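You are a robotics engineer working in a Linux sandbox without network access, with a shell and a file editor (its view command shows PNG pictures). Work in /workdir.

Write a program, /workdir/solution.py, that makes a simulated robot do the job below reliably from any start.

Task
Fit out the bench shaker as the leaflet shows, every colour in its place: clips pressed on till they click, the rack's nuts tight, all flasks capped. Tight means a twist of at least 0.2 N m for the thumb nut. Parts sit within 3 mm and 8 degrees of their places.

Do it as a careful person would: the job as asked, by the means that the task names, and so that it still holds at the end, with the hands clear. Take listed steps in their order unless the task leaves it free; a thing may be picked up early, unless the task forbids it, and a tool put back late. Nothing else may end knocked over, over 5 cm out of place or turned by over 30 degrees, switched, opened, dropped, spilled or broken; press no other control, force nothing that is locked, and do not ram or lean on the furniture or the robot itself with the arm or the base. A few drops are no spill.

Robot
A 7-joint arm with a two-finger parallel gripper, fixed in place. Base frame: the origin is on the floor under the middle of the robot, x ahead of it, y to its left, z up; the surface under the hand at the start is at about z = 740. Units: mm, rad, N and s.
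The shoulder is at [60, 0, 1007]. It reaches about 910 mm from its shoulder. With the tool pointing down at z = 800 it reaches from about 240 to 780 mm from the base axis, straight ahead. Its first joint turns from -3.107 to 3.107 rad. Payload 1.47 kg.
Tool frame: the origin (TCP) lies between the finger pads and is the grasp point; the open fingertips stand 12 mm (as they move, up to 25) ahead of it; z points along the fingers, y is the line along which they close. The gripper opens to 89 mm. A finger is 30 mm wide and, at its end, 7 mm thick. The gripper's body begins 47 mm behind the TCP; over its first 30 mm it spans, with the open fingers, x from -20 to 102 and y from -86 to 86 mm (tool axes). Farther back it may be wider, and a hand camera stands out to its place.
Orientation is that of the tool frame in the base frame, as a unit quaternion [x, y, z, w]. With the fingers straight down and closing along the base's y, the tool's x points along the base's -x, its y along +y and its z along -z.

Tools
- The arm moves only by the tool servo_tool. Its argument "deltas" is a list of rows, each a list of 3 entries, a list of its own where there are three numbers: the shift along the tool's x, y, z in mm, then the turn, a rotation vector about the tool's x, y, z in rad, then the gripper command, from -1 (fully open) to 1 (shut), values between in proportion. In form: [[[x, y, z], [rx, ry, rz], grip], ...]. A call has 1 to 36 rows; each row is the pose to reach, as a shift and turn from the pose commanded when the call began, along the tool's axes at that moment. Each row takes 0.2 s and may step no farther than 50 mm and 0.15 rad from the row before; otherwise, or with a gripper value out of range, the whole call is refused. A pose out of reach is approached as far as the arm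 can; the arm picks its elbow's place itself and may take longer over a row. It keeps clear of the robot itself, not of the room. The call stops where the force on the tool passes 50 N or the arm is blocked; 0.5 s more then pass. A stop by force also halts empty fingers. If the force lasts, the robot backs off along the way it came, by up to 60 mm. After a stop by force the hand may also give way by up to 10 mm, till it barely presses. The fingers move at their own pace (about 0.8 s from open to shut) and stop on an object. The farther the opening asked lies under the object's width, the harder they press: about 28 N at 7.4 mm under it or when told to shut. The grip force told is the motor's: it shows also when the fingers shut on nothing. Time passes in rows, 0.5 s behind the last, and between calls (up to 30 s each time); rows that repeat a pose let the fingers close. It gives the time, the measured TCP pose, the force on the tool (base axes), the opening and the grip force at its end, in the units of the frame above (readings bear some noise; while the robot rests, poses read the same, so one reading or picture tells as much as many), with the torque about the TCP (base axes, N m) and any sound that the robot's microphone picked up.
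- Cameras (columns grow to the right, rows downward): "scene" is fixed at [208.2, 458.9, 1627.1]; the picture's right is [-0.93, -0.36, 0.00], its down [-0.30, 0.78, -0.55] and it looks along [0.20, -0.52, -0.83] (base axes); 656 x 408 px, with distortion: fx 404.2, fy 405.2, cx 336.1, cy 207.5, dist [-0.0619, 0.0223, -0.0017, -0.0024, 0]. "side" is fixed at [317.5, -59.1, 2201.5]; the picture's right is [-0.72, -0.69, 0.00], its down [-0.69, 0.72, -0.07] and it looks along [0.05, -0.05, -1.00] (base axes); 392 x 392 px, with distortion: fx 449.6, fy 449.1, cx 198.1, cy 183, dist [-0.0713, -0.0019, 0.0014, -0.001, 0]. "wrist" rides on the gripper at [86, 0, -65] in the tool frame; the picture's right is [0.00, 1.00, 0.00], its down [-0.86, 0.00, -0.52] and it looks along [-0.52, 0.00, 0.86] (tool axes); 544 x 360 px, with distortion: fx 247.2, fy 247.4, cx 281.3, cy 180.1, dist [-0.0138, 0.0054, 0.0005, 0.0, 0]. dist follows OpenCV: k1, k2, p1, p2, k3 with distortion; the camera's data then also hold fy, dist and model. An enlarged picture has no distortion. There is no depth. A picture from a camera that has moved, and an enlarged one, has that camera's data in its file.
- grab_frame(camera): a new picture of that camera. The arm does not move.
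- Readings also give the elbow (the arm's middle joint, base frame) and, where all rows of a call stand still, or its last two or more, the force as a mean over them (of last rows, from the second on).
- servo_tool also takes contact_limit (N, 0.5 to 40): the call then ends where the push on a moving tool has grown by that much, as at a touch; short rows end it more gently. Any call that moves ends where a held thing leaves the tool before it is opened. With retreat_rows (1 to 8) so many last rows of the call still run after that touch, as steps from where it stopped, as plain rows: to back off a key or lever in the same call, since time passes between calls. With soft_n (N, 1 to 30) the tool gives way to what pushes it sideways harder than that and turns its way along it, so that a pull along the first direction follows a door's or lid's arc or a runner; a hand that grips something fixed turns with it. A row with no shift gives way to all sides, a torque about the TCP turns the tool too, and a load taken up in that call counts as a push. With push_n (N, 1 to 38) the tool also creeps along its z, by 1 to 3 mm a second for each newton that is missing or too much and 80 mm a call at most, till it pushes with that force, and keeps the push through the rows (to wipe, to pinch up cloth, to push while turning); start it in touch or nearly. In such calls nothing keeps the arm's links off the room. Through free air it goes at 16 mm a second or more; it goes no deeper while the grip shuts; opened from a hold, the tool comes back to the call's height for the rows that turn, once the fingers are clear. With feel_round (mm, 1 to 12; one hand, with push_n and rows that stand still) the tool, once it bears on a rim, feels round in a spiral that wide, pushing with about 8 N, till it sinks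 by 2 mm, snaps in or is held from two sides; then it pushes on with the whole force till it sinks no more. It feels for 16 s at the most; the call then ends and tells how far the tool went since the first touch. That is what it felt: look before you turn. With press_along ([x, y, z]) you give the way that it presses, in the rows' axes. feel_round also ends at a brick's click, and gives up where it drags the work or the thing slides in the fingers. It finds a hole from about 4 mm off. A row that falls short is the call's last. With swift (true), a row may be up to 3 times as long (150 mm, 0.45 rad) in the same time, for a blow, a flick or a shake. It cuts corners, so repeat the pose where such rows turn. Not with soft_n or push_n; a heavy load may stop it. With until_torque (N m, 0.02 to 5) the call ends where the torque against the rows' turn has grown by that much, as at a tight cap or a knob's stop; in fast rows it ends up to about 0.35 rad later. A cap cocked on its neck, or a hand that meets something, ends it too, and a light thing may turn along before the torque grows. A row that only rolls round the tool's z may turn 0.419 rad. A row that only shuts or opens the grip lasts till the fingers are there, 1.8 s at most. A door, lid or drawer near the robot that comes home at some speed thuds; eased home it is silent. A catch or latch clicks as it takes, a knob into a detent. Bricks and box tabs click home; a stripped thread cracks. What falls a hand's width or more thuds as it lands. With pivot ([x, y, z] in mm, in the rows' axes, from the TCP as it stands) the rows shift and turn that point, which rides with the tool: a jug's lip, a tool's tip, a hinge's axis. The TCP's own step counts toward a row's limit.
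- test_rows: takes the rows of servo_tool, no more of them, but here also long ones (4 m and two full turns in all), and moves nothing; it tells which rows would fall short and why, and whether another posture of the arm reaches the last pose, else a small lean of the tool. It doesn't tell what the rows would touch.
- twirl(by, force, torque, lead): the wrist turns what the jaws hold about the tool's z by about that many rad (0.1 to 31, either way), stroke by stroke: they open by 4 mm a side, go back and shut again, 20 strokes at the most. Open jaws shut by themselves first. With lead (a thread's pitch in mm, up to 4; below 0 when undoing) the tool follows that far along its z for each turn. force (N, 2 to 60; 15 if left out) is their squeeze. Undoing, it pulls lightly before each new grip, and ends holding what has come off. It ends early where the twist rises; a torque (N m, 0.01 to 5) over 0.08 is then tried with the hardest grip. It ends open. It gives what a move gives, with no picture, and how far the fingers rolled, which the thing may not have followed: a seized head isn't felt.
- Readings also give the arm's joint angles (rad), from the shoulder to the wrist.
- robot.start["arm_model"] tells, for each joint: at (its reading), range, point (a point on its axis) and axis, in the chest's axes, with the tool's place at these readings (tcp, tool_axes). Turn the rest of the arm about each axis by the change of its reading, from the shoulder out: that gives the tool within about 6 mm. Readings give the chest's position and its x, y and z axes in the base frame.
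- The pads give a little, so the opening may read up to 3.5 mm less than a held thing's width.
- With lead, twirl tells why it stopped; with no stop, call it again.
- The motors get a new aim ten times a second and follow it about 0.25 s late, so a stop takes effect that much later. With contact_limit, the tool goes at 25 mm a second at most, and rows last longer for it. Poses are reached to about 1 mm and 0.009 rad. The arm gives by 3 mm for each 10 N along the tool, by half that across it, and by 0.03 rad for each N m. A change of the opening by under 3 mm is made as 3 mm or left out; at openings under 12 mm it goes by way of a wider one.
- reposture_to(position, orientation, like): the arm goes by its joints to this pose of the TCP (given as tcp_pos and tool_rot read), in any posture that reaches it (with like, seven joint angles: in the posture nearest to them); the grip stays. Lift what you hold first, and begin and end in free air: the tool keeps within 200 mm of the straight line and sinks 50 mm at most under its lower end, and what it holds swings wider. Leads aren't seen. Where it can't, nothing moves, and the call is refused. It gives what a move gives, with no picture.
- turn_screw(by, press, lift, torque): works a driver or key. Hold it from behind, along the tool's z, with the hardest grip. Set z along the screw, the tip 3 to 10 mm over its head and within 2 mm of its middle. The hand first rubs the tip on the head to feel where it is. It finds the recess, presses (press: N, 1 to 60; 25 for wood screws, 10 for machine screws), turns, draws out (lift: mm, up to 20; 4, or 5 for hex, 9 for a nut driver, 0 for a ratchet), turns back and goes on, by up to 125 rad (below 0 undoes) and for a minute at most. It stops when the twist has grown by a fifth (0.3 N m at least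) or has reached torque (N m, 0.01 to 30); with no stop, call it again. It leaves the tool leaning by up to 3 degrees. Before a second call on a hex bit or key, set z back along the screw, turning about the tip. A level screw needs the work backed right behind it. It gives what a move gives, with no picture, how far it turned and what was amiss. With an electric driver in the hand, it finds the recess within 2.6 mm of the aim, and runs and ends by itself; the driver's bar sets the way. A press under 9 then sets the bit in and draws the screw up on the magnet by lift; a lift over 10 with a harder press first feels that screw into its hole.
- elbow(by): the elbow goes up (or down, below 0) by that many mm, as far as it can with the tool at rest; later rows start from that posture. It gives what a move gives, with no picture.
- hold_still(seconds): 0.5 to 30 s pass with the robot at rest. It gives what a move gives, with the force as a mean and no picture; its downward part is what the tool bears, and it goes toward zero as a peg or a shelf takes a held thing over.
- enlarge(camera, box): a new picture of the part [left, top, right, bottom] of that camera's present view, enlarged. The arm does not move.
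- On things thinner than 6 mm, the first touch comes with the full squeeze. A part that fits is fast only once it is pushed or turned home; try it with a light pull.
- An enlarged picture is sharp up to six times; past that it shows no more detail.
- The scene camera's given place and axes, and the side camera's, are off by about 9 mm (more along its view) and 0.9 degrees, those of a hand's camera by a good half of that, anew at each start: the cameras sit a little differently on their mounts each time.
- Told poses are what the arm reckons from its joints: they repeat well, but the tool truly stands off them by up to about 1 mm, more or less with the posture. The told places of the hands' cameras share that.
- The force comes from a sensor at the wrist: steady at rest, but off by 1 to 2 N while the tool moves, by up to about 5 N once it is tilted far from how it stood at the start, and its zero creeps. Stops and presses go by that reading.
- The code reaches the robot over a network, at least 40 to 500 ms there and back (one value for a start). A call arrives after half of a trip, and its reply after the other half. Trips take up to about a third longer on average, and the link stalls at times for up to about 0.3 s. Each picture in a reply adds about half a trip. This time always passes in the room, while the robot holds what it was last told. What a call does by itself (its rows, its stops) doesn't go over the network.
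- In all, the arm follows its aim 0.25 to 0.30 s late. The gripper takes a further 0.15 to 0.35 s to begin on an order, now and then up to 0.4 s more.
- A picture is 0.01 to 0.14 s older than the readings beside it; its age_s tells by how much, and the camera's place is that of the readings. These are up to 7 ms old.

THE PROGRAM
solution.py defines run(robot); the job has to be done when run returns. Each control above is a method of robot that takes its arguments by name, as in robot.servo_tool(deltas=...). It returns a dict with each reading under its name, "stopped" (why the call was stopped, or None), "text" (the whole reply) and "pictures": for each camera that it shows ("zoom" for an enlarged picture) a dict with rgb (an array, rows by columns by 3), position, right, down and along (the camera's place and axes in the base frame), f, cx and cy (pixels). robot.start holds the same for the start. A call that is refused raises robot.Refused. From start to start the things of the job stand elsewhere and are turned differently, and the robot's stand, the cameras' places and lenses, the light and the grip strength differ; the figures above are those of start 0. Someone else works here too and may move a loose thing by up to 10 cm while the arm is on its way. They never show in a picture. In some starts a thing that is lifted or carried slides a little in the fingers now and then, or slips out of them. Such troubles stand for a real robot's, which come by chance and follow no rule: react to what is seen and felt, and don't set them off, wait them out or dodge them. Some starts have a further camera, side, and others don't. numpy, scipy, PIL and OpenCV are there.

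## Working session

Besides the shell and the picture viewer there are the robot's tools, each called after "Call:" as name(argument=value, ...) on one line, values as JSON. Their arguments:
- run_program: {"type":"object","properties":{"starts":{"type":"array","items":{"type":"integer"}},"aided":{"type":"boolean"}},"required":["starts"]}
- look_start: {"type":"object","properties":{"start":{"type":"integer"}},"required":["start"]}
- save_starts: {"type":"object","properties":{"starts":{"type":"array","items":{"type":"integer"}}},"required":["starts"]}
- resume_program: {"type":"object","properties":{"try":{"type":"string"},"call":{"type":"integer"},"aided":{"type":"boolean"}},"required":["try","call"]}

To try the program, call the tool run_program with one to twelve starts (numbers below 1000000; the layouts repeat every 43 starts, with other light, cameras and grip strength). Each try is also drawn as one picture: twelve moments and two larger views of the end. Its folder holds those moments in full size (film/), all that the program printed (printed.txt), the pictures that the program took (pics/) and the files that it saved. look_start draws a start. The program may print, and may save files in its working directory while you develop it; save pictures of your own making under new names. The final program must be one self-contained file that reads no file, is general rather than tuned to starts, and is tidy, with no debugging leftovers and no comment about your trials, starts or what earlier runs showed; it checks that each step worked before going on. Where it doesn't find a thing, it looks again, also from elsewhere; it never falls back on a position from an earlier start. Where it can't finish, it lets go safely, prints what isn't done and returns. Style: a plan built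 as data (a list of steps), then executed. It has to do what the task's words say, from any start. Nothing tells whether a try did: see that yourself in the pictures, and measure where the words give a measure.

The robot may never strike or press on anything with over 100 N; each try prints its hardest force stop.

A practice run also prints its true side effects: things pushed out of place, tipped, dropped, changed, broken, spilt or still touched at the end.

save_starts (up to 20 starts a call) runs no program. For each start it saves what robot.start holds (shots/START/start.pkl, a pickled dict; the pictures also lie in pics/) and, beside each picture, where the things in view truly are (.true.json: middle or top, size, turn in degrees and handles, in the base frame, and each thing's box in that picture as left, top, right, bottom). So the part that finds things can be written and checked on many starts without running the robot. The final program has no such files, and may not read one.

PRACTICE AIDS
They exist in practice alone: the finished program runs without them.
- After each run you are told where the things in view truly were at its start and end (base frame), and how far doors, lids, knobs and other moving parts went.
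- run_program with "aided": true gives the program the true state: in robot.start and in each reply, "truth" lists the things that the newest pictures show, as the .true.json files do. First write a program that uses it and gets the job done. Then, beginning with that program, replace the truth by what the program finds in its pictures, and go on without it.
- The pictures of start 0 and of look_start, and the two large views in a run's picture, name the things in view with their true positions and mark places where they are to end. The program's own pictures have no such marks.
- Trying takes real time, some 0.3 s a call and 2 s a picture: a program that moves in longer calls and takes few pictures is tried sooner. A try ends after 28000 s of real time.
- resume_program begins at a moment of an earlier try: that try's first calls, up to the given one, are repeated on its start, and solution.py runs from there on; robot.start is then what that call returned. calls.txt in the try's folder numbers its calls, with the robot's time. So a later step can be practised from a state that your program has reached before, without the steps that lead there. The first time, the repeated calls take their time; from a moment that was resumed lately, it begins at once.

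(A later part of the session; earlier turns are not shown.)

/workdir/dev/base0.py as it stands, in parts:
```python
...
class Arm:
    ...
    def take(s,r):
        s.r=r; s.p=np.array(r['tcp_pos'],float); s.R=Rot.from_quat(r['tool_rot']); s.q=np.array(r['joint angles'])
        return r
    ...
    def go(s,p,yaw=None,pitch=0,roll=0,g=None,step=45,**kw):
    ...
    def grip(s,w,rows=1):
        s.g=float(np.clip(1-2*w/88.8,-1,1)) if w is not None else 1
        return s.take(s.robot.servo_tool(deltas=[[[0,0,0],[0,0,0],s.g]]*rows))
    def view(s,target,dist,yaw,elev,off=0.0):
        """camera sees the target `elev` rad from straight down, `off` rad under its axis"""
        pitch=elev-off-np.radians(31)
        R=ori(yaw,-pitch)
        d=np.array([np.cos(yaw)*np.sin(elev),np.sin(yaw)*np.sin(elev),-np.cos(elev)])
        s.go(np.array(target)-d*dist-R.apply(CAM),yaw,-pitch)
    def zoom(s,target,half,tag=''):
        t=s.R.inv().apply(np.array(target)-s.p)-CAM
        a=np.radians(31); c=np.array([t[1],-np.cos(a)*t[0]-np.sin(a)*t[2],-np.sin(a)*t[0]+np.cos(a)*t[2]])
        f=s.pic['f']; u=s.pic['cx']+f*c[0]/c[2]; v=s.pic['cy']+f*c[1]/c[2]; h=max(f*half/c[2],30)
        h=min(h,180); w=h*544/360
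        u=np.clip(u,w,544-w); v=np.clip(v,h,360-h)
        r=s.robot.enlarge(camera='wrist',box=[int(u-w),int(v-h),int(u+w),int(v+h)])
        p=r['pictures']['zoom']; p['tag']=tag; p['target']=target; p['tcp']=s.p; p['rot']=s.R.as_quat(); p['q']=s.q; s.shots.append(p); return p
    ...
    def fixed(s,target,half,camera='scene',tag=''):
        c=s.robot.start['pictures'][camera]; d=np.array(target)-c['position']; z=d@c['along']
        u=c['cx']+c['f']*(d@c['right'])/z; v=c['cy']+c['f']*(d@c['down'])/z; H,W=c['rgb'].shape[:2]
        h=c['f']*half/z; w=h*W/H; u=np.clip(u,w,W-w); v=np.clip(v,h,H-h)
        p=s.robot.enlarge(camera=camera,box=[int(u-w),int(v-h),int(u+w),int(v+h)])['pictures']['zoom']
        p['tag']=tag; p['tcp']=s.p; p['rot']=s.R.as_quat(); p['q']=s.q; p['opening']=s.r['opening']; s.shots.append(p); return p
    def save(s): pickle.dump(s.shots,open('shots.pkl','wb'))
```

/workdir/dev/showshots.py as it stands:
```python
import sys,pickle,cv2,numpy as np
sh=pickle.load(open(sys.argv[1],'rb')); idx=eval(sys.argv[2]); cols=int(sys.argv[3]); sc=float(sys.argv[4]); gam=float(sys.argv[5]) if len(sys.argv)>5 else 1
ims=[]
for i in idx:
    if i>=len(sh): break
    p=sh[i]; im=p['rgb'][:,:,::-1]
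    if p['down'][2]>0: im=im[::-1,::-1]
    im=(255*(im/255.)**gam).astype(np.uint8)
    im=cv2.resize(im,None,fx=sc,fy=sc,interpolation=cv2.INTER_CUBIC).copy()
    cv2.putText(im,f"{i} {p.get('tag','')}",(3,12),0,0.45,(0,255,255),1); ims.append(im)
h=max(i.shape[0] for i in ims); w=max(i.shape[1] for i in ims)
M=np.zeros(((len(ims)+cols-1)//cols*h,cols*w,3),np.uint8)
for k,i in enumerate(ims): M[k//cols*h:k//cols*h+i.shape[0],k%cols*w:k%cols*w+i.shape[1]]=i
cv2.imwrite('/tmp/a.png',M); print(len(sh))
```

View /tmp/a.png

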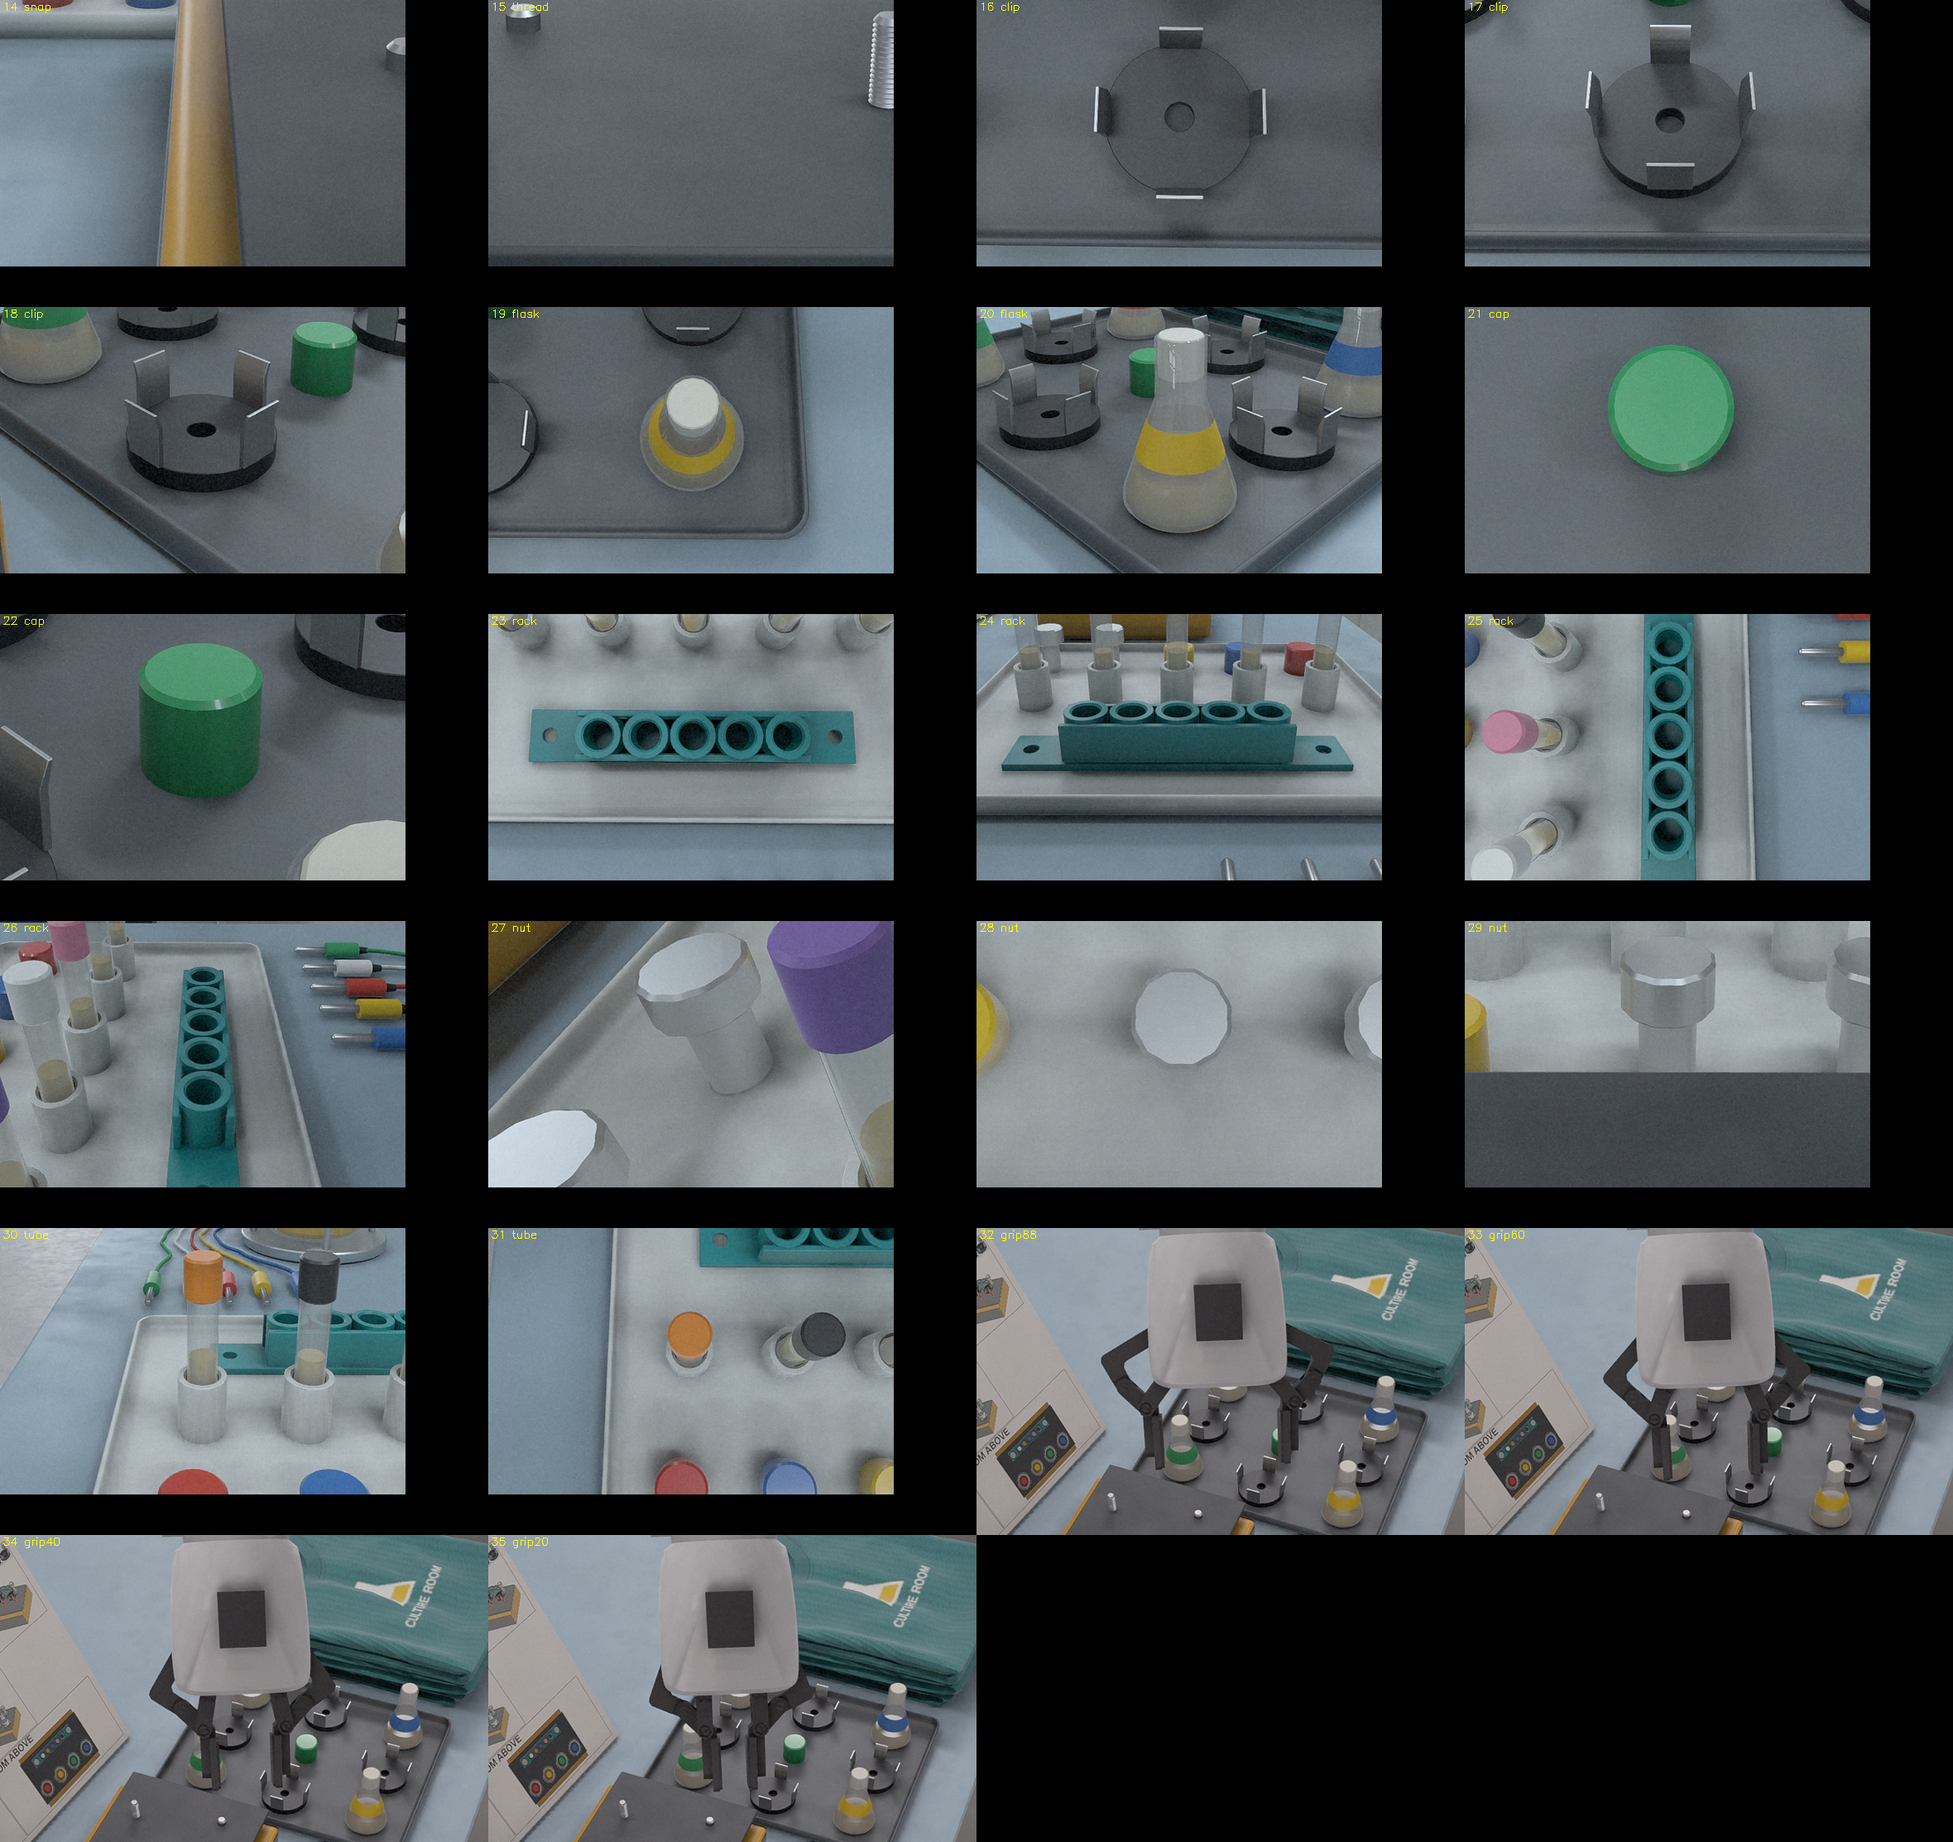

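```bash
cd /workdir; python3 dev/showshots.py runs/006_start0/shots.pkl "[0,1,3,5,7,9,11,13,12]" 3 1.0 0.8; cp /tmp/a.png /tmp/b.png
cat > dev/geo.py <<'E'
import numpy as np, cv2, pickle
from scipy.spatial.transform import Rotation as Rot
def proj(p,X):
    d=np.asarray(X,float)-p['position']; z=d@p['along']; x=d@p['right']/z; y=d@p['down']/z
    if 'dist' in p and p['dist'] is not None:
        k1,k2,p1,p2,k3=p['dist']; r2=x*x+y*y; g=1+r2*(k1+r2*(k2+r2*k3))
        x,y=x*g+2*p1*x*y+p2*(r2+2*x*x), y*g+p1*(r2+2*y*y)+2*p2*x*y
    return np.stack([p['cx']+p['f']*x,p['cy']+p.get('fy',p['f'])*y],-1)
def ortho(p,O,U,V,ur,vr,res,grid=10,gam=0.7):
    u=np.arange(ur[0],ur[1],res); v=np.arange(vr[0],vr[1],res)
    X=np.array(O,float)+u[None,:,None]*np.array(U,float)+v[:,None,None]*np.array(V,float)
    m=proj(p,X).astype(np.float32)
    im=cv2.remap(p['rgb'][:,:,::-1].copy(),m[...,0],m[...,1],cv2.INTER_CUBIC)
    im=(255*(im/255.)**gam).astype(np.uint8)
    if grid:
        o=im.copy()
        for g in np.arange(np.ceil(ur[0]/grid)*grid,ur[1],grid):
            x=int(round((g-ur[0])/res)); cv2.line(o,(x,0),(x,im.shape[0]),(0,255,255),1); cv2.putText(im,'%g'%g,(x+1,10),0,0.35,(0,0,255),1)
        for g in np.arange(np.ceil(vr[0]/grid)*grid,vr[1],grid):
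            y=int(round((g-vr[0])/res)); cv2.line(o,(0,y),(im.shape[1],y),(0,255,255),1); cv2.putText(im,'%g'%g,(0,y-1),0,0.35,(0,0,255),1)
        im=cv2.addWeighted(im,0.75,o,0.25,0)
    return im
E
cat > /tmp/g.py <<'E'
import sys; sys.path.insert(0,'dev')
from geo import *
sh=pickle.load(open('runs/006_start0/shots.pkl','rb'))
ims=[]
for i in (32,33,34,35):
    p=sh[i]; R=Rot.from_quat(p['rot']).as_matrix()
    ims.append(ortho(p,p['tcp'],R[:,1],R[:,2],(-110,110),(-110,45),0.25))
cv2.imwrite('/tmp/a.png',np.vstack([np.hstack(ims[:2]),np.hstack(ims[2:])]))
E
python3 /tmp/g.py
```

```text
36
```

View /tmp/a.png

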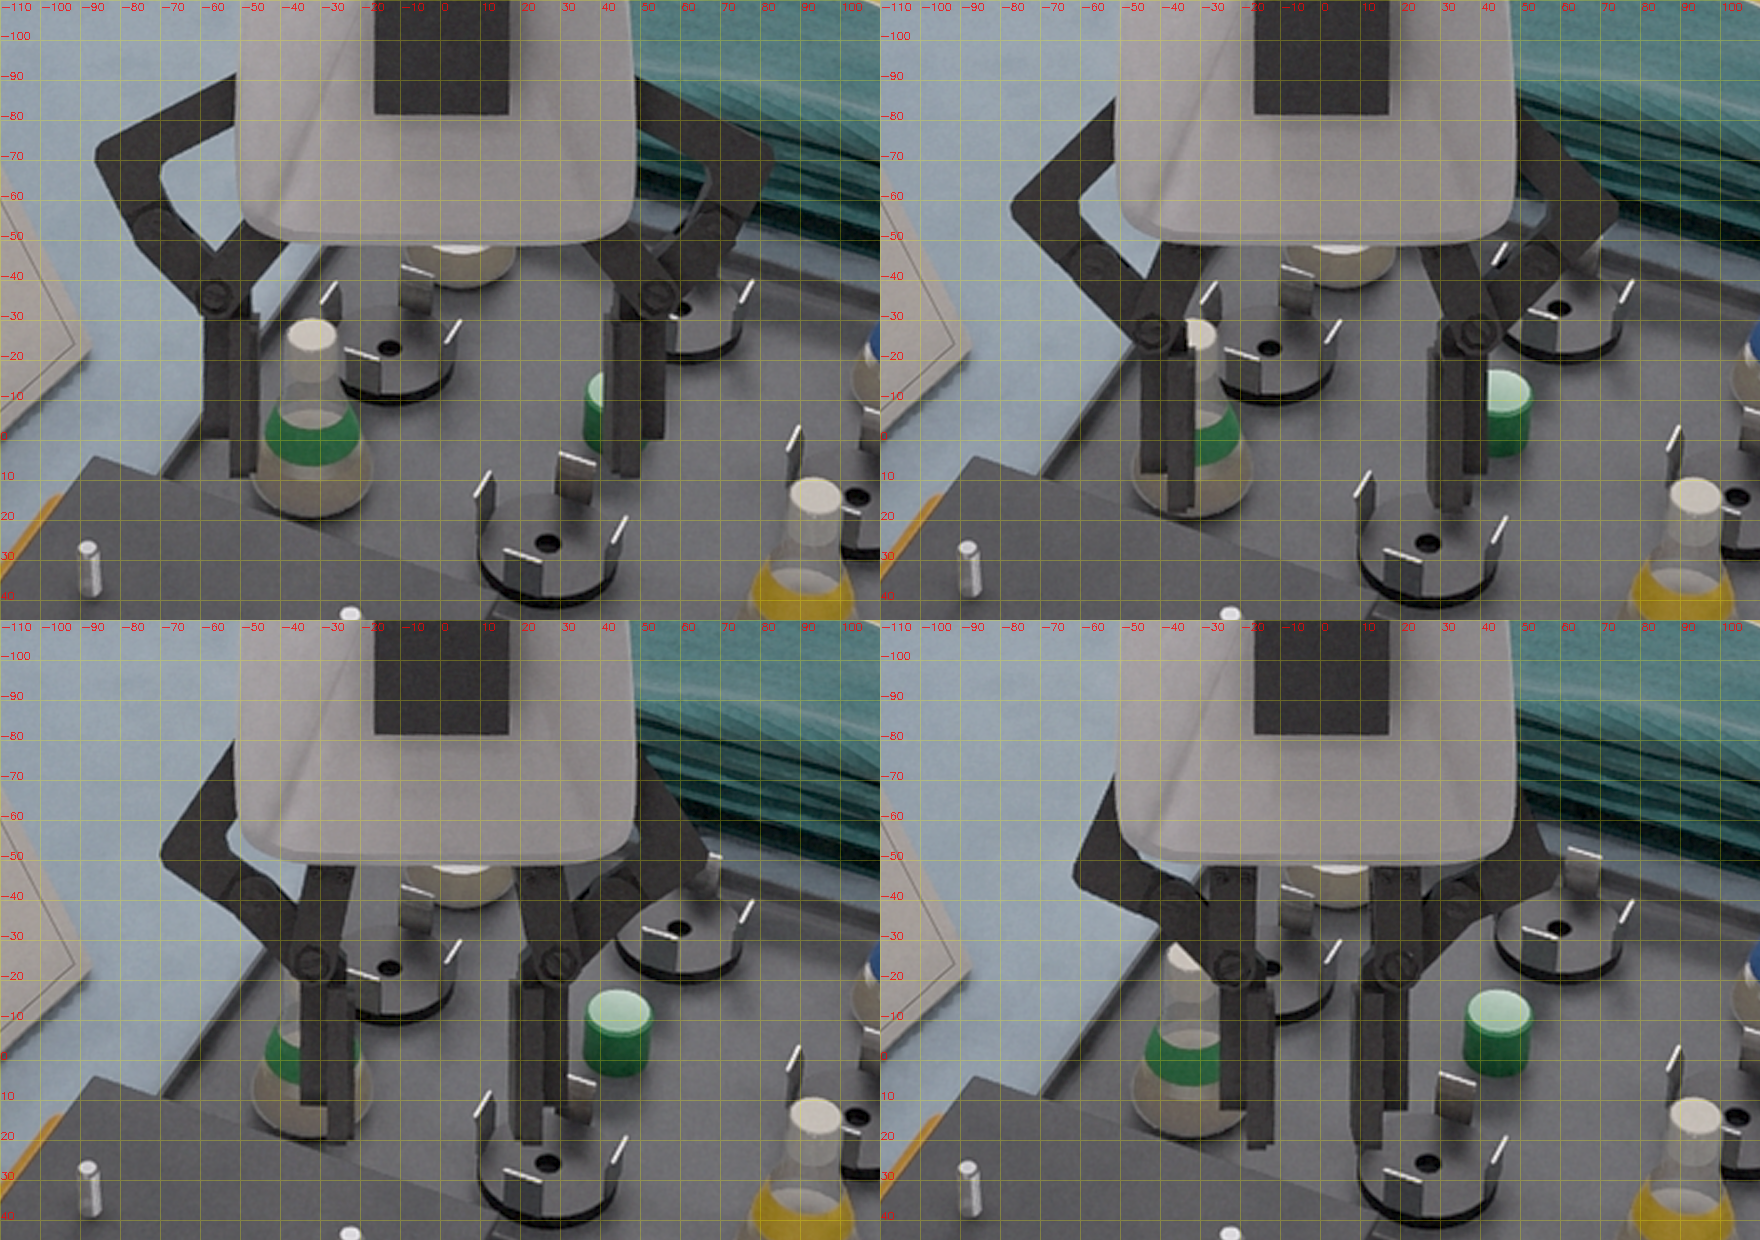

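View /tmp/b.png

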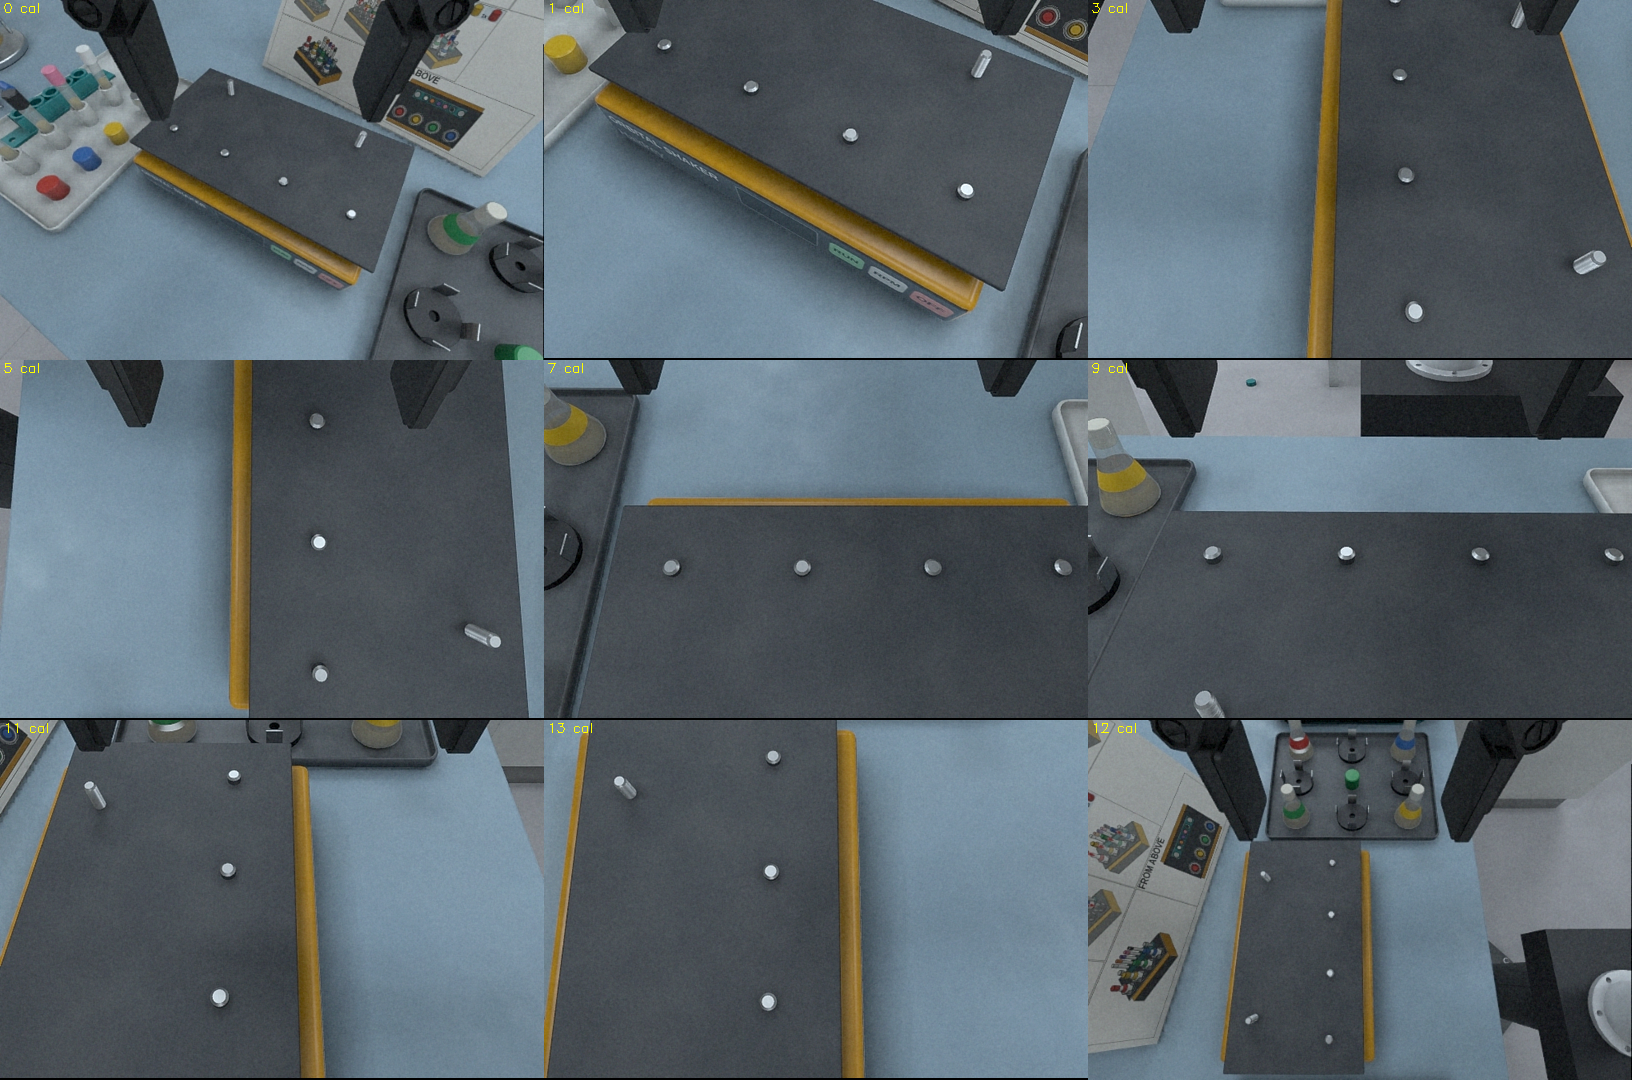

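```bash
cd /workdir; cat >> dev/geo.py <<'E'
def ray(p,uv):
    uv=np.asarray(uv,float); x=(uv[...,0]-p['cx'])/p['f']; y=(uv[...,1]-p['cy'])/p.get('fy',p['f'])
    if p.get('dist') is not None:
        k1,k2,p1,p2,k3=p['dist']; x0,y0=x,y
        for _ in range(5):
            r2=x*x+y*y; g=1+r2*(k1+r2*(k2+r2*k3))
            x,y=(x0-2*p1*x*y-p2*(r2+2*x*x))/g,(y0-p1*(r2+2*y*y)-2*p2*x*y)/g
    return x[...,None]*p['right']+y[...,None]*p['down']+p['along']
def onz(p,uv,z):
    d=ray(p,uv); return p['position']+d*((z-p['position'][2])/d[...,2])[...,None]
def fix(p,c):
    A=np.stack([p['right'],p['down'],p['along']],1); q=dict(p)
    q['position']=p['position']+A@c[:3]; B=A@Rot.from_rotvec(c[3:6]).as_matrix()
    q['right'],q['down'],q['along']=B.T; return q
E
cat > /tmp/g.py <<'E'
import sys; sys.path.insert(0,'dev')
from geo import *
from scipy.optimize import least_squares
sh=pickle.load(open('runs/006_start0/shots.pkl','rb'))
obs=[]
for i in (1,3,5,7,9,11,13):
    p=sh[i]; g=cv2.GaussianBlur(p['rgb'].astype(np.float32).mean(2),(0,0),0.7)
    bg=cv2.medianBlur(p['rgb'].mean(2).astype(np.uint8),41).astype(np.float32)
    m=((g>bg*1.3)&(bg<75)).astype(np.uint8)
    n,l,st,c=cv2.connectedComponentsWithStats(m)
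    for k in range(1,n):
        if 60<st[k,4]<500 and st[k,2]<30 and st[k,3]<30:
            X=onz(p,c[k],808); print(i,c[k].round(1),st[k,2:],X.round(1)); obs.append((i,c[k],X))
E
python3 /tmp/g.py
```

```text
1 [ 8.6 21.8] [ 9 27 99] [ 480.5 -291.1  808. ]
1 [169.7  60.9] [17 10 74] [ 457.1 -212.8  808. ]
1 [121.2 166.9] [ 17  15 193] [ 528.4 -214.7  808. ]
1 [236.8 222.7] [ 15  14 159] [ 528.6 -135.6  808. ]
1 [336.3 270.8] [ 16  13 145] [528.8 -56.4 808. ]
1 [485.4 277.3] [14 12 82] [480.6  39.2 808. ]
1 [105.4 293.9] [ 21  29 345] [ 630.2 -191.   808. ]
1 [422.9 313. ] [ 15  11 121] [529.2  22.9 808. ]
1 [ 10.6 329.2] [ 25  21 368] [ 701.1 -243.3  808. ]
1 [ 38.7 342.6] [ 26  22 254] [ 705.1 -220.9  808. ]
1 [107.8 345.7] [ 8 23 71] [ 681.3 -172.3  808. ]
1 [ 39.6 340.8] [10  9 66] [ 702.8 -220.7  808. ]
3 [217.1  45.6] [ 17  21 282] [ 519.5 -207.6  808. ]
3 [225.5 182.3] [ 16  16 190] [ 519.9 -128.9  808. ]
3 [231.5 282.6] [ 14  12 132] [520.3 -49.8 808. ]
3 [ 67.8 324.5] [ 9 29 70] [648.   -9.4 808. ]
3 [113.  340.5] [ 14  28 233] [616.8   7.9 808. ]
5 [223.1  43.4] [ 15  17 193] [ 519.9 -211.9  808. ]
5 [224.7 175.2] [ 16  16 186] [ 520.2 -133.9  808. ]
5 [226.3 296.3] [ 15  16 184] [520.5 -56.1 808. ]
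7 [ 24.7 150.3] [ 18  16 223] [509.6  19.5 808. ]
7 [154.8 150.2] [ 18  16 216] [509.3 -58.9 808. ]
7 [285.2 150.1] [ 17  15 195] [ 509.1 -137.5  808. ]
7 [416.4 150.2] [ 17  15 199] [ 508.6 -216.6  808. ]
7 [524.  173.7] [ 9 22 75] [ 493.4 -285.3  808. ]
7 [457.  216.5] [ 22  13 143] [ 464.4 -249.5  808. ]
7 [474.9 335.3] [ 28  19 248] [ 365.5 -281.8  808. ]
9 [529.8 150.4] [12 23 74] [ 512.2 -280.2  808. ]
9 [ 17.5 162.9] [ 20  13 198] [502.8  23.2 808. ]
9 [151.1 163.4] [ 19  14 199] [502.2 -56.9 808. ]
9 [284.9 164.3] [ 18  14 189] [ 501.4 -137.4  808. ]
9 [419.4 164.8] [ 18  13 178] [ 500.7 -218.6  808. ]
9 [437.7 211.8] [ 24  14 186] [ 457.2 -241.8  808. ]
9 [ 97.8 298.4] [ 18  18 203] [341.4  22.7 808. ]
9 [483.1 321. ] [16 22 62] [ 298.4 -329.3  808. ]
9 [ 31.6 326.9] [ 20  18 174] [287.1 102.7 808. ]
9 [ 21.5 341.3] [ 9 20 97] [254.9 126.2 808. ]
9 [217.3 348.9] [ 25  18 122] [235.8 -71.9 808. ]
11 [323.4  80.4] [ 18  19 260] [516.5 -71.1 808. ]
11 [315.5 207.8] [ 15  14 157] [ 516.5 -150.3  808. ]
11 [448.4 284.8] [ 22  27 252] [ 616.1 -213.6  808. ]
11 [242.1 304.6] [ 14  15 120] [ 466.2 -232.8  808. ]
11 [309.2 302.4] [ 13  10 105] [ 516.2 -230.7  808. ]
11 [524.5 315. ] [16 24 64] [ 680.6 -243.   808. ]
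11 [427.6 348.2] [ 9 22 81] [ 613.8 -279.1  808. ]
11 [371.7 350.1] [ 24  10 168] [ 569.  -281.3  808. ]
13 [318.8  75.7] [ 17  18 228] [516.1 -68.9 808. ]
13 [316.2 205.8] [ 15  16 171] [ 515.8 -147.2  808. ]
13 [462.4 290.8] [ 23  23 292] [ 612.8 -205.   808. ]
13 [314.2 320.6] [ 15  14 145] [ 515.7 -225.7  808. ]
```

```bash
cd /workdir; cat >> /tmp/g.py <<'E'
print('-----')
ys=np.array([-218,-139,-60,18])
O=[(i,c,int(np.argmin(abs(ys-X[1])))) for i,c,X in obs if abs(X[0]-516)<17 and abs(ys-X[1]).min()<14]
def res(x):
    c=x[:6]; P=x[6:].reshape(4,3)
    return np.concatenate([proj(fix(sh[i],c),P[k])-uv for i,uv,k in O])
r=least_squares(res,np.r_[np.zeros(6),np.array([[516,y,808] for y in ys]).ravel()],loss='soft_l1',x_scale=[1,1,1,.01,.01,.01]+[1]*12)
print(r.x[:6].round(4), r.x[6:].reshape(4,3).round(2), res(r.x).reshape(-1,2).round(1).T)
np.save('/tmp/cal0.npy',r.x[:6])
E
python3 /tmp/g.py | sed -n '/-----/,$p'
```

```text
-----
[ 2.3611e+00 -3.5043e+00 -6.1583e+00  5.2000e-03 -1.6000e-03 -3.5000e-03] [[ 517.41 -215.92  818.02]
 [ 517.46 -139.07  817.53]
 [ 517.5   -62.23  817.19]
 [ 517.61   14.7   817.14]] [[-0.1 -0.1 -0.2 -0.  -0.7 -0.4 -0.   0.3  0.4  0.3 -0.3 -0.2 -0.2 -0.4
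   0.3  0.4  0.2 -0.2  0.1 -0.2  0.1  0.3  0.4  0.2]
 [-0.  -0.   0.   0.2 -0.1  0.3  0.1 -0.9 -0.3  0.4  0.3  0.4  0.7  0.7
  -0.3 -0.3 -0.4 -0.1 -0.2  0.  -0.4  0.3 -0.1 -0.3]]
```

```bash
cd /workdir; cat > /tmp/g2.py <<'E'
import sys; sys.path.insert(0,'dev')
from geo import *
sh=pickle.load(open('runs/006_start0/shots.pkl','rb')); c=np.load('/tmp/cal0.npy')
sh=[fix(p,c) for p in sh[:32]]
def side(i,O,ur,vr,res):
    p=sh[i]; d=np.array(O)-p['position']; d[2]=0; d/=np.linalg.norm(d); U=np.cross(d,[0,0,1])
    return ortho(p,O,U,[0,0,-1],ur,vr,res,5)
def top(i,O,h,res,hv=None):
    hv=hv or h
    return ortho(sh[i],O,[1,0,0],[0,-1,0],(-h,h),(-hv,hv),res,5)
def mont(ims,cols,f):
    h=max(i.shape[0] for i in ims); w=max(i.shape[1] for i in ims)
    M=np.zeros(((len(ims)+cols-1)//cols*h,cols*w,3),np.uint8)
    for k,i in enumerate(ims): M[k//cols*h:k//cols*h+i.shape[0],k%cols*w:k%cols*w+i.shape[1]]=i
    cv2.imwrite(f,M)
if __name__=='__main__':
    mont([side(20,[383,-342,744],(-35,35),(-95,15),0.15),side(30,[388,215,744],(-35,35),(-110,10),0.15),side(27,[562,143,744],(-25,25),(-60,10),0.1),side(18,[488,-343,744],(-40,40),(-55,20),0.15)],4,'/tmp/a.png')
E
python3 /tmp/g2.py
```

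```text
(no output)
```

View /tmp/a.png

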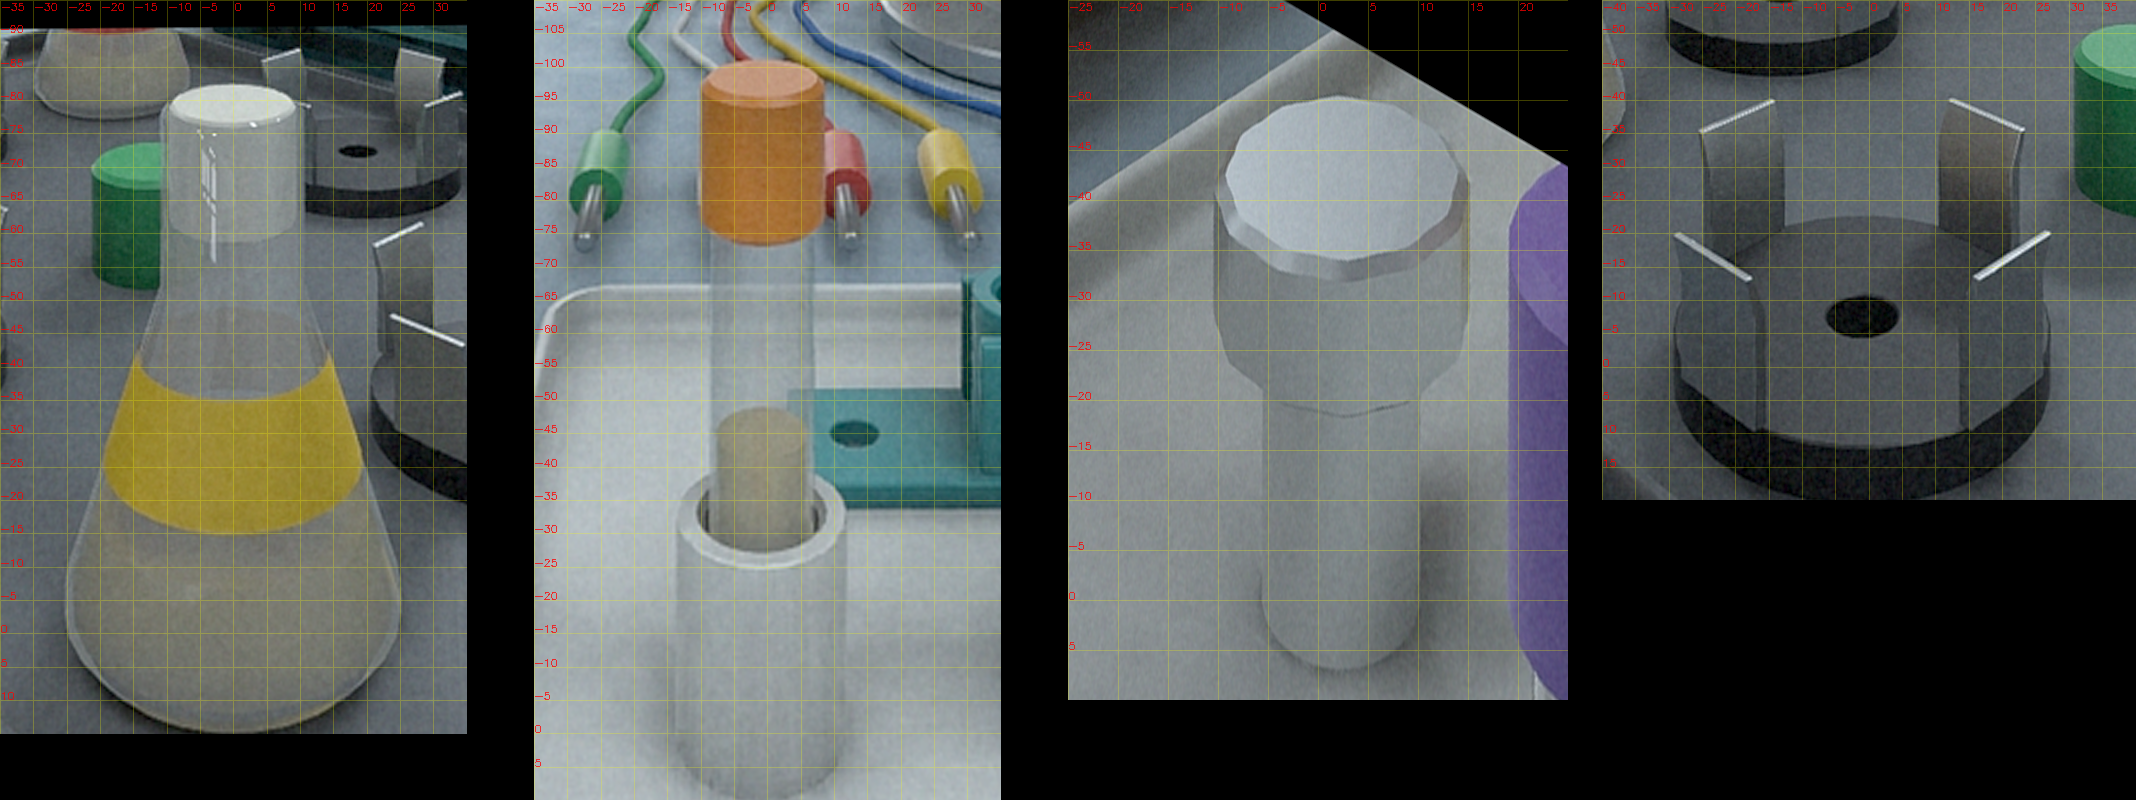

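```bash
cd /workdir; python3 - <<'E'
import json,pickle,numpy as np,glob
zs=set()
for s in range(60):
    th={}
    for f in glob.glob(f'shots/{s}/pics/*.true.json'):
        for t in json.load(open(f))['things']: th[(t['name'],tuple(t['centre']))]=t
    T={}
    for k,t in sorted(th.items()): T.setdefault(k[0],[]).append(t); zs.add((k[0].split()[-1],t['foot_top_z'][0],tuple(t['size']) if 'rack' not in k[0] else 0))
    r=T['shaker tube rack'][0]; y=np.radians(r['yaw']); A=np.array([[np.cos(y),np.sin(y)],[-np.sin(y),np.cos(y)]])
    rel=lambda n:(A@(np.array(T[n][0]['centre'][:2])-r['centre'][:2])).round().astype(int).tolist()
    d=pickle.load(open(f'shots/{s}/start.pkl','rb'))
    far=max(np.hypot(k[1][0]-60,k[1][1]) for k in th); near=min(np.hypot(k[1][0]-60,k[1][1]) for k in th)
    if s<46: print(s,len(th),r['yaw'],r['centre'][:2],[rel(n) for n in ('orange culture tube','purple culture tube','red slip cap','green slip cap','red taped flask')],int(near),int(far),'f%.0f'%d['pictures']['wrist']['f'],d['pictures']['wrist']['rgb'].shape[:2],len(d['pictures']), d['joint angles'][6])
print(zs)
E
cat > dev/ex2.py <<'E'
def run(robot):
    a=Arm(robot); D=np.radians
    C=np.array([550,-100,0.])
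    for z,yaws in [(960,[20,60,90,135,180,225,270,320]),(900,[320,270,180,90,40])]:
        for yaw in yaws:
            a.go([C[0],C[1],z],D(yaw)); a.zoom([C[0],C[1],815],400,'spin')
    for yaw,el,dist in [(90,0,280),(90,45,280),(180,0,250),(180,40,260),(270,0,280),(270,45,280)]:
        a.view([540,-100,815],dist,D(yaw),D(el),off=-D(8)); a.zoom([540,-100,815],400,'tilt')
    a.view([517.5,-139,815],190,D(270),D(5),off=D(-10)); a.zoom([517.5,-139,815],20,'snap')
    a.view([517.5,-139,815],220,D(330),D(65),off=D(-10)); a.zoom([517.5,-139,815],20,'snap')
    a.view([608,-186,825],240,D(330),D(62),off=D(-10)); a.zoom([608,-186,825],30,'thread')
    a.view([608,-186,825],200,D(270),D(10),off=D(-10)); a.zoom([608,-186,825],30,'thread')
    a.go([480,-120,1000],D(20),-0.35)
    a.zoom([740,-190,800],60,'leaf'); a.zoom([790,-120,900],120,'leaf')
    a.go([520,-100,900],D(90)); a.grip(0)
    r=a.go([560,-100,830],D(90),contact_limit=3); print(r['text'])
    r=robot.hold_still(seconds=0.6); print(r['text'])
    a.take(r); a.go([560,-100,900],D(90))
    a.save()
E
cat dev/base0.py dev/ex2.py > solution.py
```

```text
0 16 0.0 [500.0, 287.0] [[-112, -72], [112, -72], [-116, -144], [-12, -708], [92, -786]] 354 729 f247 (360, 544) 3 2.616
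1 16 0.0 [500.0, 237.0] [[-112, -72], [112, -72], [-116, -144], [0, -702], [105, -780]] 337 769 f247 (360, 544) 3 1.995
2 16 44.0 [158.0, 690.0] [[-113, -72], [111, -72], [-117, -144], [13, -691], [119, -767]] 492 750 f247 (360, 544) 3 -2.457
3 16 43.0 [157.0, 696.0] [[-111, -73], [113, -71], [-115, -145], [21, -696], [128, -770]] 492 756 f247 (360, 544) 3 -2.532
4 16 48.0 [177.0, 597.0] [[-112, -71], [112, -72], [-117, -143], [-62, -704], [43, -783]] 439 734 f247 (360, 544) 3 -2.445
5 16 47.0 [221.0, 622.0] [[-111, -73], [112, -70], [-115, -144], [-23, -705], [79, -787]] 478 802 f247 (360, 544) 3 2.499
6 16 49.0 [216.0, 618.0] [[-113, -72], [112, -74], [-116, -144], [-86, -691], [11, -778]] 474 759 f247 (360, 544) 3 -2.449
7 16 45.0 [221.0, 556.0] [[-112, -72], [113, -72], [-115, -144], [-7, -700], [99, -778]] 414 784 f247 (360, 544) 3 -2.175
8 16 1.0 [445.0, 242.0] [[-112, -72], [112, -72], [-117, -144], [-7, -707], [96, -787]] 287 734 f247 (360, 544) 3 2.705
9 16 46.0 [172.0, 596.0] [[-112, -72], [112, -73], [-117, -144], [-41, -714], [67, -789]] 433 732 f247 (360, 544) 3 -2.592
10 16 1.0 [444.0, 177.0] [[-111, -73], [113, -71], [-116, -145], [-6, -692], [98, -772]] 272 772 f247 (360, 544) 3 2.094
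11 16 45.0 [115.0, 663.0] [[-112, -73], [112, -72], [-116, -144], [-8, -701], [93, -784]] 440 715 f247 (360, 544) 3 -1.541
12 16 -1.0 [450.0, 342.0] [[-112, -72], [112, -71], [-116, -144], [-12, -703], [98, -775]] 337 643 f247 (360, 544) 3 -2.527
13 16 45.0 [146.0, 633.0] [[-112, -72], [112, -72], [-116, -144], [-6, -706], [99, -785]] 461 726 f247 (360, 544) 3 -1.873
14 16 0.0 [450.0, 237.0] [[-112, -72], [112, -72], [-116, -144], [-19, -704], [88, -780]] 289 723 f247 (360, 544) 3 2.564
15 16 0.0 [500.0, 187.0] [[-112, -72], [112, -72], [-116, -144], [-18, -703], [87, -780]] 326 793 f247 (360, 544) 3 -2.478
16 16 0.0 [500.0, 287.0] [[-112, -72], [112, -72], [-116, -144], [0, -702], [105, -780]] 354 734 f247 (360, 544) 3 -2.386
17 16 43.0 [221.0, 628.0] [[-111, -73], [113, -71], [-115, -144], [9, -697], [122, -762]] 477 785 f247 (360, 544) 3 -2.416
18 16 44.0 [147.0, 700.0] [[-111, -73], [113, -72], [-115, -145], [-4, -702], [102, -778]] 474 758 f247 (360, 544) 3 -1.698
19 16 0.0 [500.0, 287.0] [[-112, -72], [112, -72], [-116, -144], [-22, -706], [84, -783]] 354 721 f247 (360, 544) 3 2.627
20 16 45.0 [221.0, 627.0] [[-112, -72], [112, -73], [-116, -144], [1, -702], [103, -783]] 478 801 f247 (360, 544) 3 -2.054
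21 16 0.0 [500.0, 337.0] [[-112, -72], [112, -72], [-116, -144], [-11, -703], [97, -777]] 377 694 f247 (360, 544) 3 2.47
22 16 45.0 [221.0, 556.0] [[-112, -72], [113, -72], [-115, -144], [-23, -701], [82, -778]] 414 771 f247 (360, 544) 3 -2.527
23 16 46.0 [113.0, 660.0] [[-112, -72], [112, -73], [-116, -143], [-27, -696], [78, -774]] 428 713 f247 (360, 544) 3 -2.342
24 16 46.0 [144.0, 634.0] [[-111, -72], [113, -72], [-115, -144], [-22, -710], [86, -783]] 461 723 f247 (360, 544) 3 -2.241
25 16 0.0 [500.0, 387.0] [[-112, -72], [112, -72], [-116, -144], [-20, -704], [88, -778]] 396 657 f247 (360, 544) 3 -2.36
26 16 45.0 [292.0, 556.0] [[-112, -72], [112, -71], [-115, -144], [0, -701], [105, -780]] 450 861 f247 (360, 544) 3 -2.414
27 16 0.0 [500.0, 337.0] [[-112, -72], [112, -72], [-116, -144], [0, -702], [105, -780]] 377 702 f247 (360, 544) 3 -2.513
28 16 0.0 [500.0, 387.0] [[-112, -72], [112, -72], [-116, -144], [0, -702], [105, -780]] 405 671 f247 (360, 544) 3 2.429
29 16 47.0 [182.0, 662.0] [[-112, -73], [112, -72], [-115, -145], [-23, -711], [78, -792]] 501 775 f247 (360, 544) 3 -2.368
30 16 45.0 [257.0, 592.0] [[-112, -71], [112, -72], [-116, -144], [-1, -702], [104, -780]] 462 829 f247 (360, 544) 3 -2.36
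31 16 45.0 [151.0, 627.0] [[-112, -71], [112, -72], [-116, -144], [0, -701], [105, -779]] 456 731 f247 (360, 544) 3 -1.761
32 16 45.0 [186.0, 663.0] [[-112, -73], [112, -72], [-116, -144], [-1, -702], [105, -781]] 500 774 f247 (360, 544) 3 -2.653
33 16 0.0 [446.0, 299.0] [[-112, -72], [112, -72], [-116, -144], [3, -712], [111, -785]] 311 695 f247 (360, 544) 3 2.471
34 16 49.0 [249.0, 520.0] [[-112, -72], [112, -72], [-116, -144], [-43, -705], [56, -790]] 403 823 f247 (360, 544) 3 -2.0
35 16 45.0 [221.0, 556.0] [[-112, -72], [113, -72], [-115, -144], [-1, -708], [104, -787]] 414 794 f247 (360, 544) 3 -1.841
36 16 48.0 [220.0, 616.0] [[-112, -71], [112, -73], [-117, -143], [-59, -689], [44, -768]] 472 771 f247 (360, 544) 3 -1.895
37 16 0.0 [500.0, 287.0] [[-112, -72], [112, -72], [-116, -144], [-2, -701], [107, -772]] 354 731 f247 (360, 544) 3 -2.58
38 16 47.0 [185.0, 659.0] [[-111, -73], [112, -72], [-115, -145], [-22, -700], [81, -782]] 499 774 f247 (360, 544) 3 -2.021
39 16 44.0 [214.0, 631.0] [[-112, -73], [112, -72], [-116, -144], [15, -710], [121, -786]] 478 801 f247 (360, 544) 3 -1.785
40 16 -2.0 [505.0, 235.0] [[-113, -72], [112, -72], [-116, -144], [19, -700], [127, -774]] 337 769 f247 (360, 544) 3 1.871
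41 16 1.0 [498.0, 345.0] [[-111, -72], [113, -72], [-116, -144], [-10, -710], [93, -790]] 381 702 f247 (360, 544) 3 -2.395
42 16 2.0 [447.0, 382.0] [[-112, -72], [112, -72], [-116, -144], [-26, -690], [79, -766]] 361 623 f247 (360, 544) 3 -2.433
43 16 0.0 [500.0, 287.0] [[-112, -72], [112, -72], [-116, -144], [-12, -708], [92, -786]] 354 729 f247 (360, 544) 3 2.403
44 16 0.0 [500.0, 237.0] [[-112, -72], [112, -72], [-116, -144], [0, -702], [105, -780]] 337 769 f247 (360, 544) 3 2.763
45 16 44.0 [158.0, 690.0] [[-113, -72], [111, -72], [-117, -144], [13, -691], [119, -767]] 492 750 f247 (360, 544) 3 -2.403
{('rack', 744.0, 0), ('flask', 744.0, (51.0, 51.0, 80.0)), ('tube', 744.0, (19.0, 19.0, 100.0)), ('cap', 744.0, (29.0, 29.0, 25.0)), ('nut', 744.0, (26.0, 26.0, 43.0))}
```

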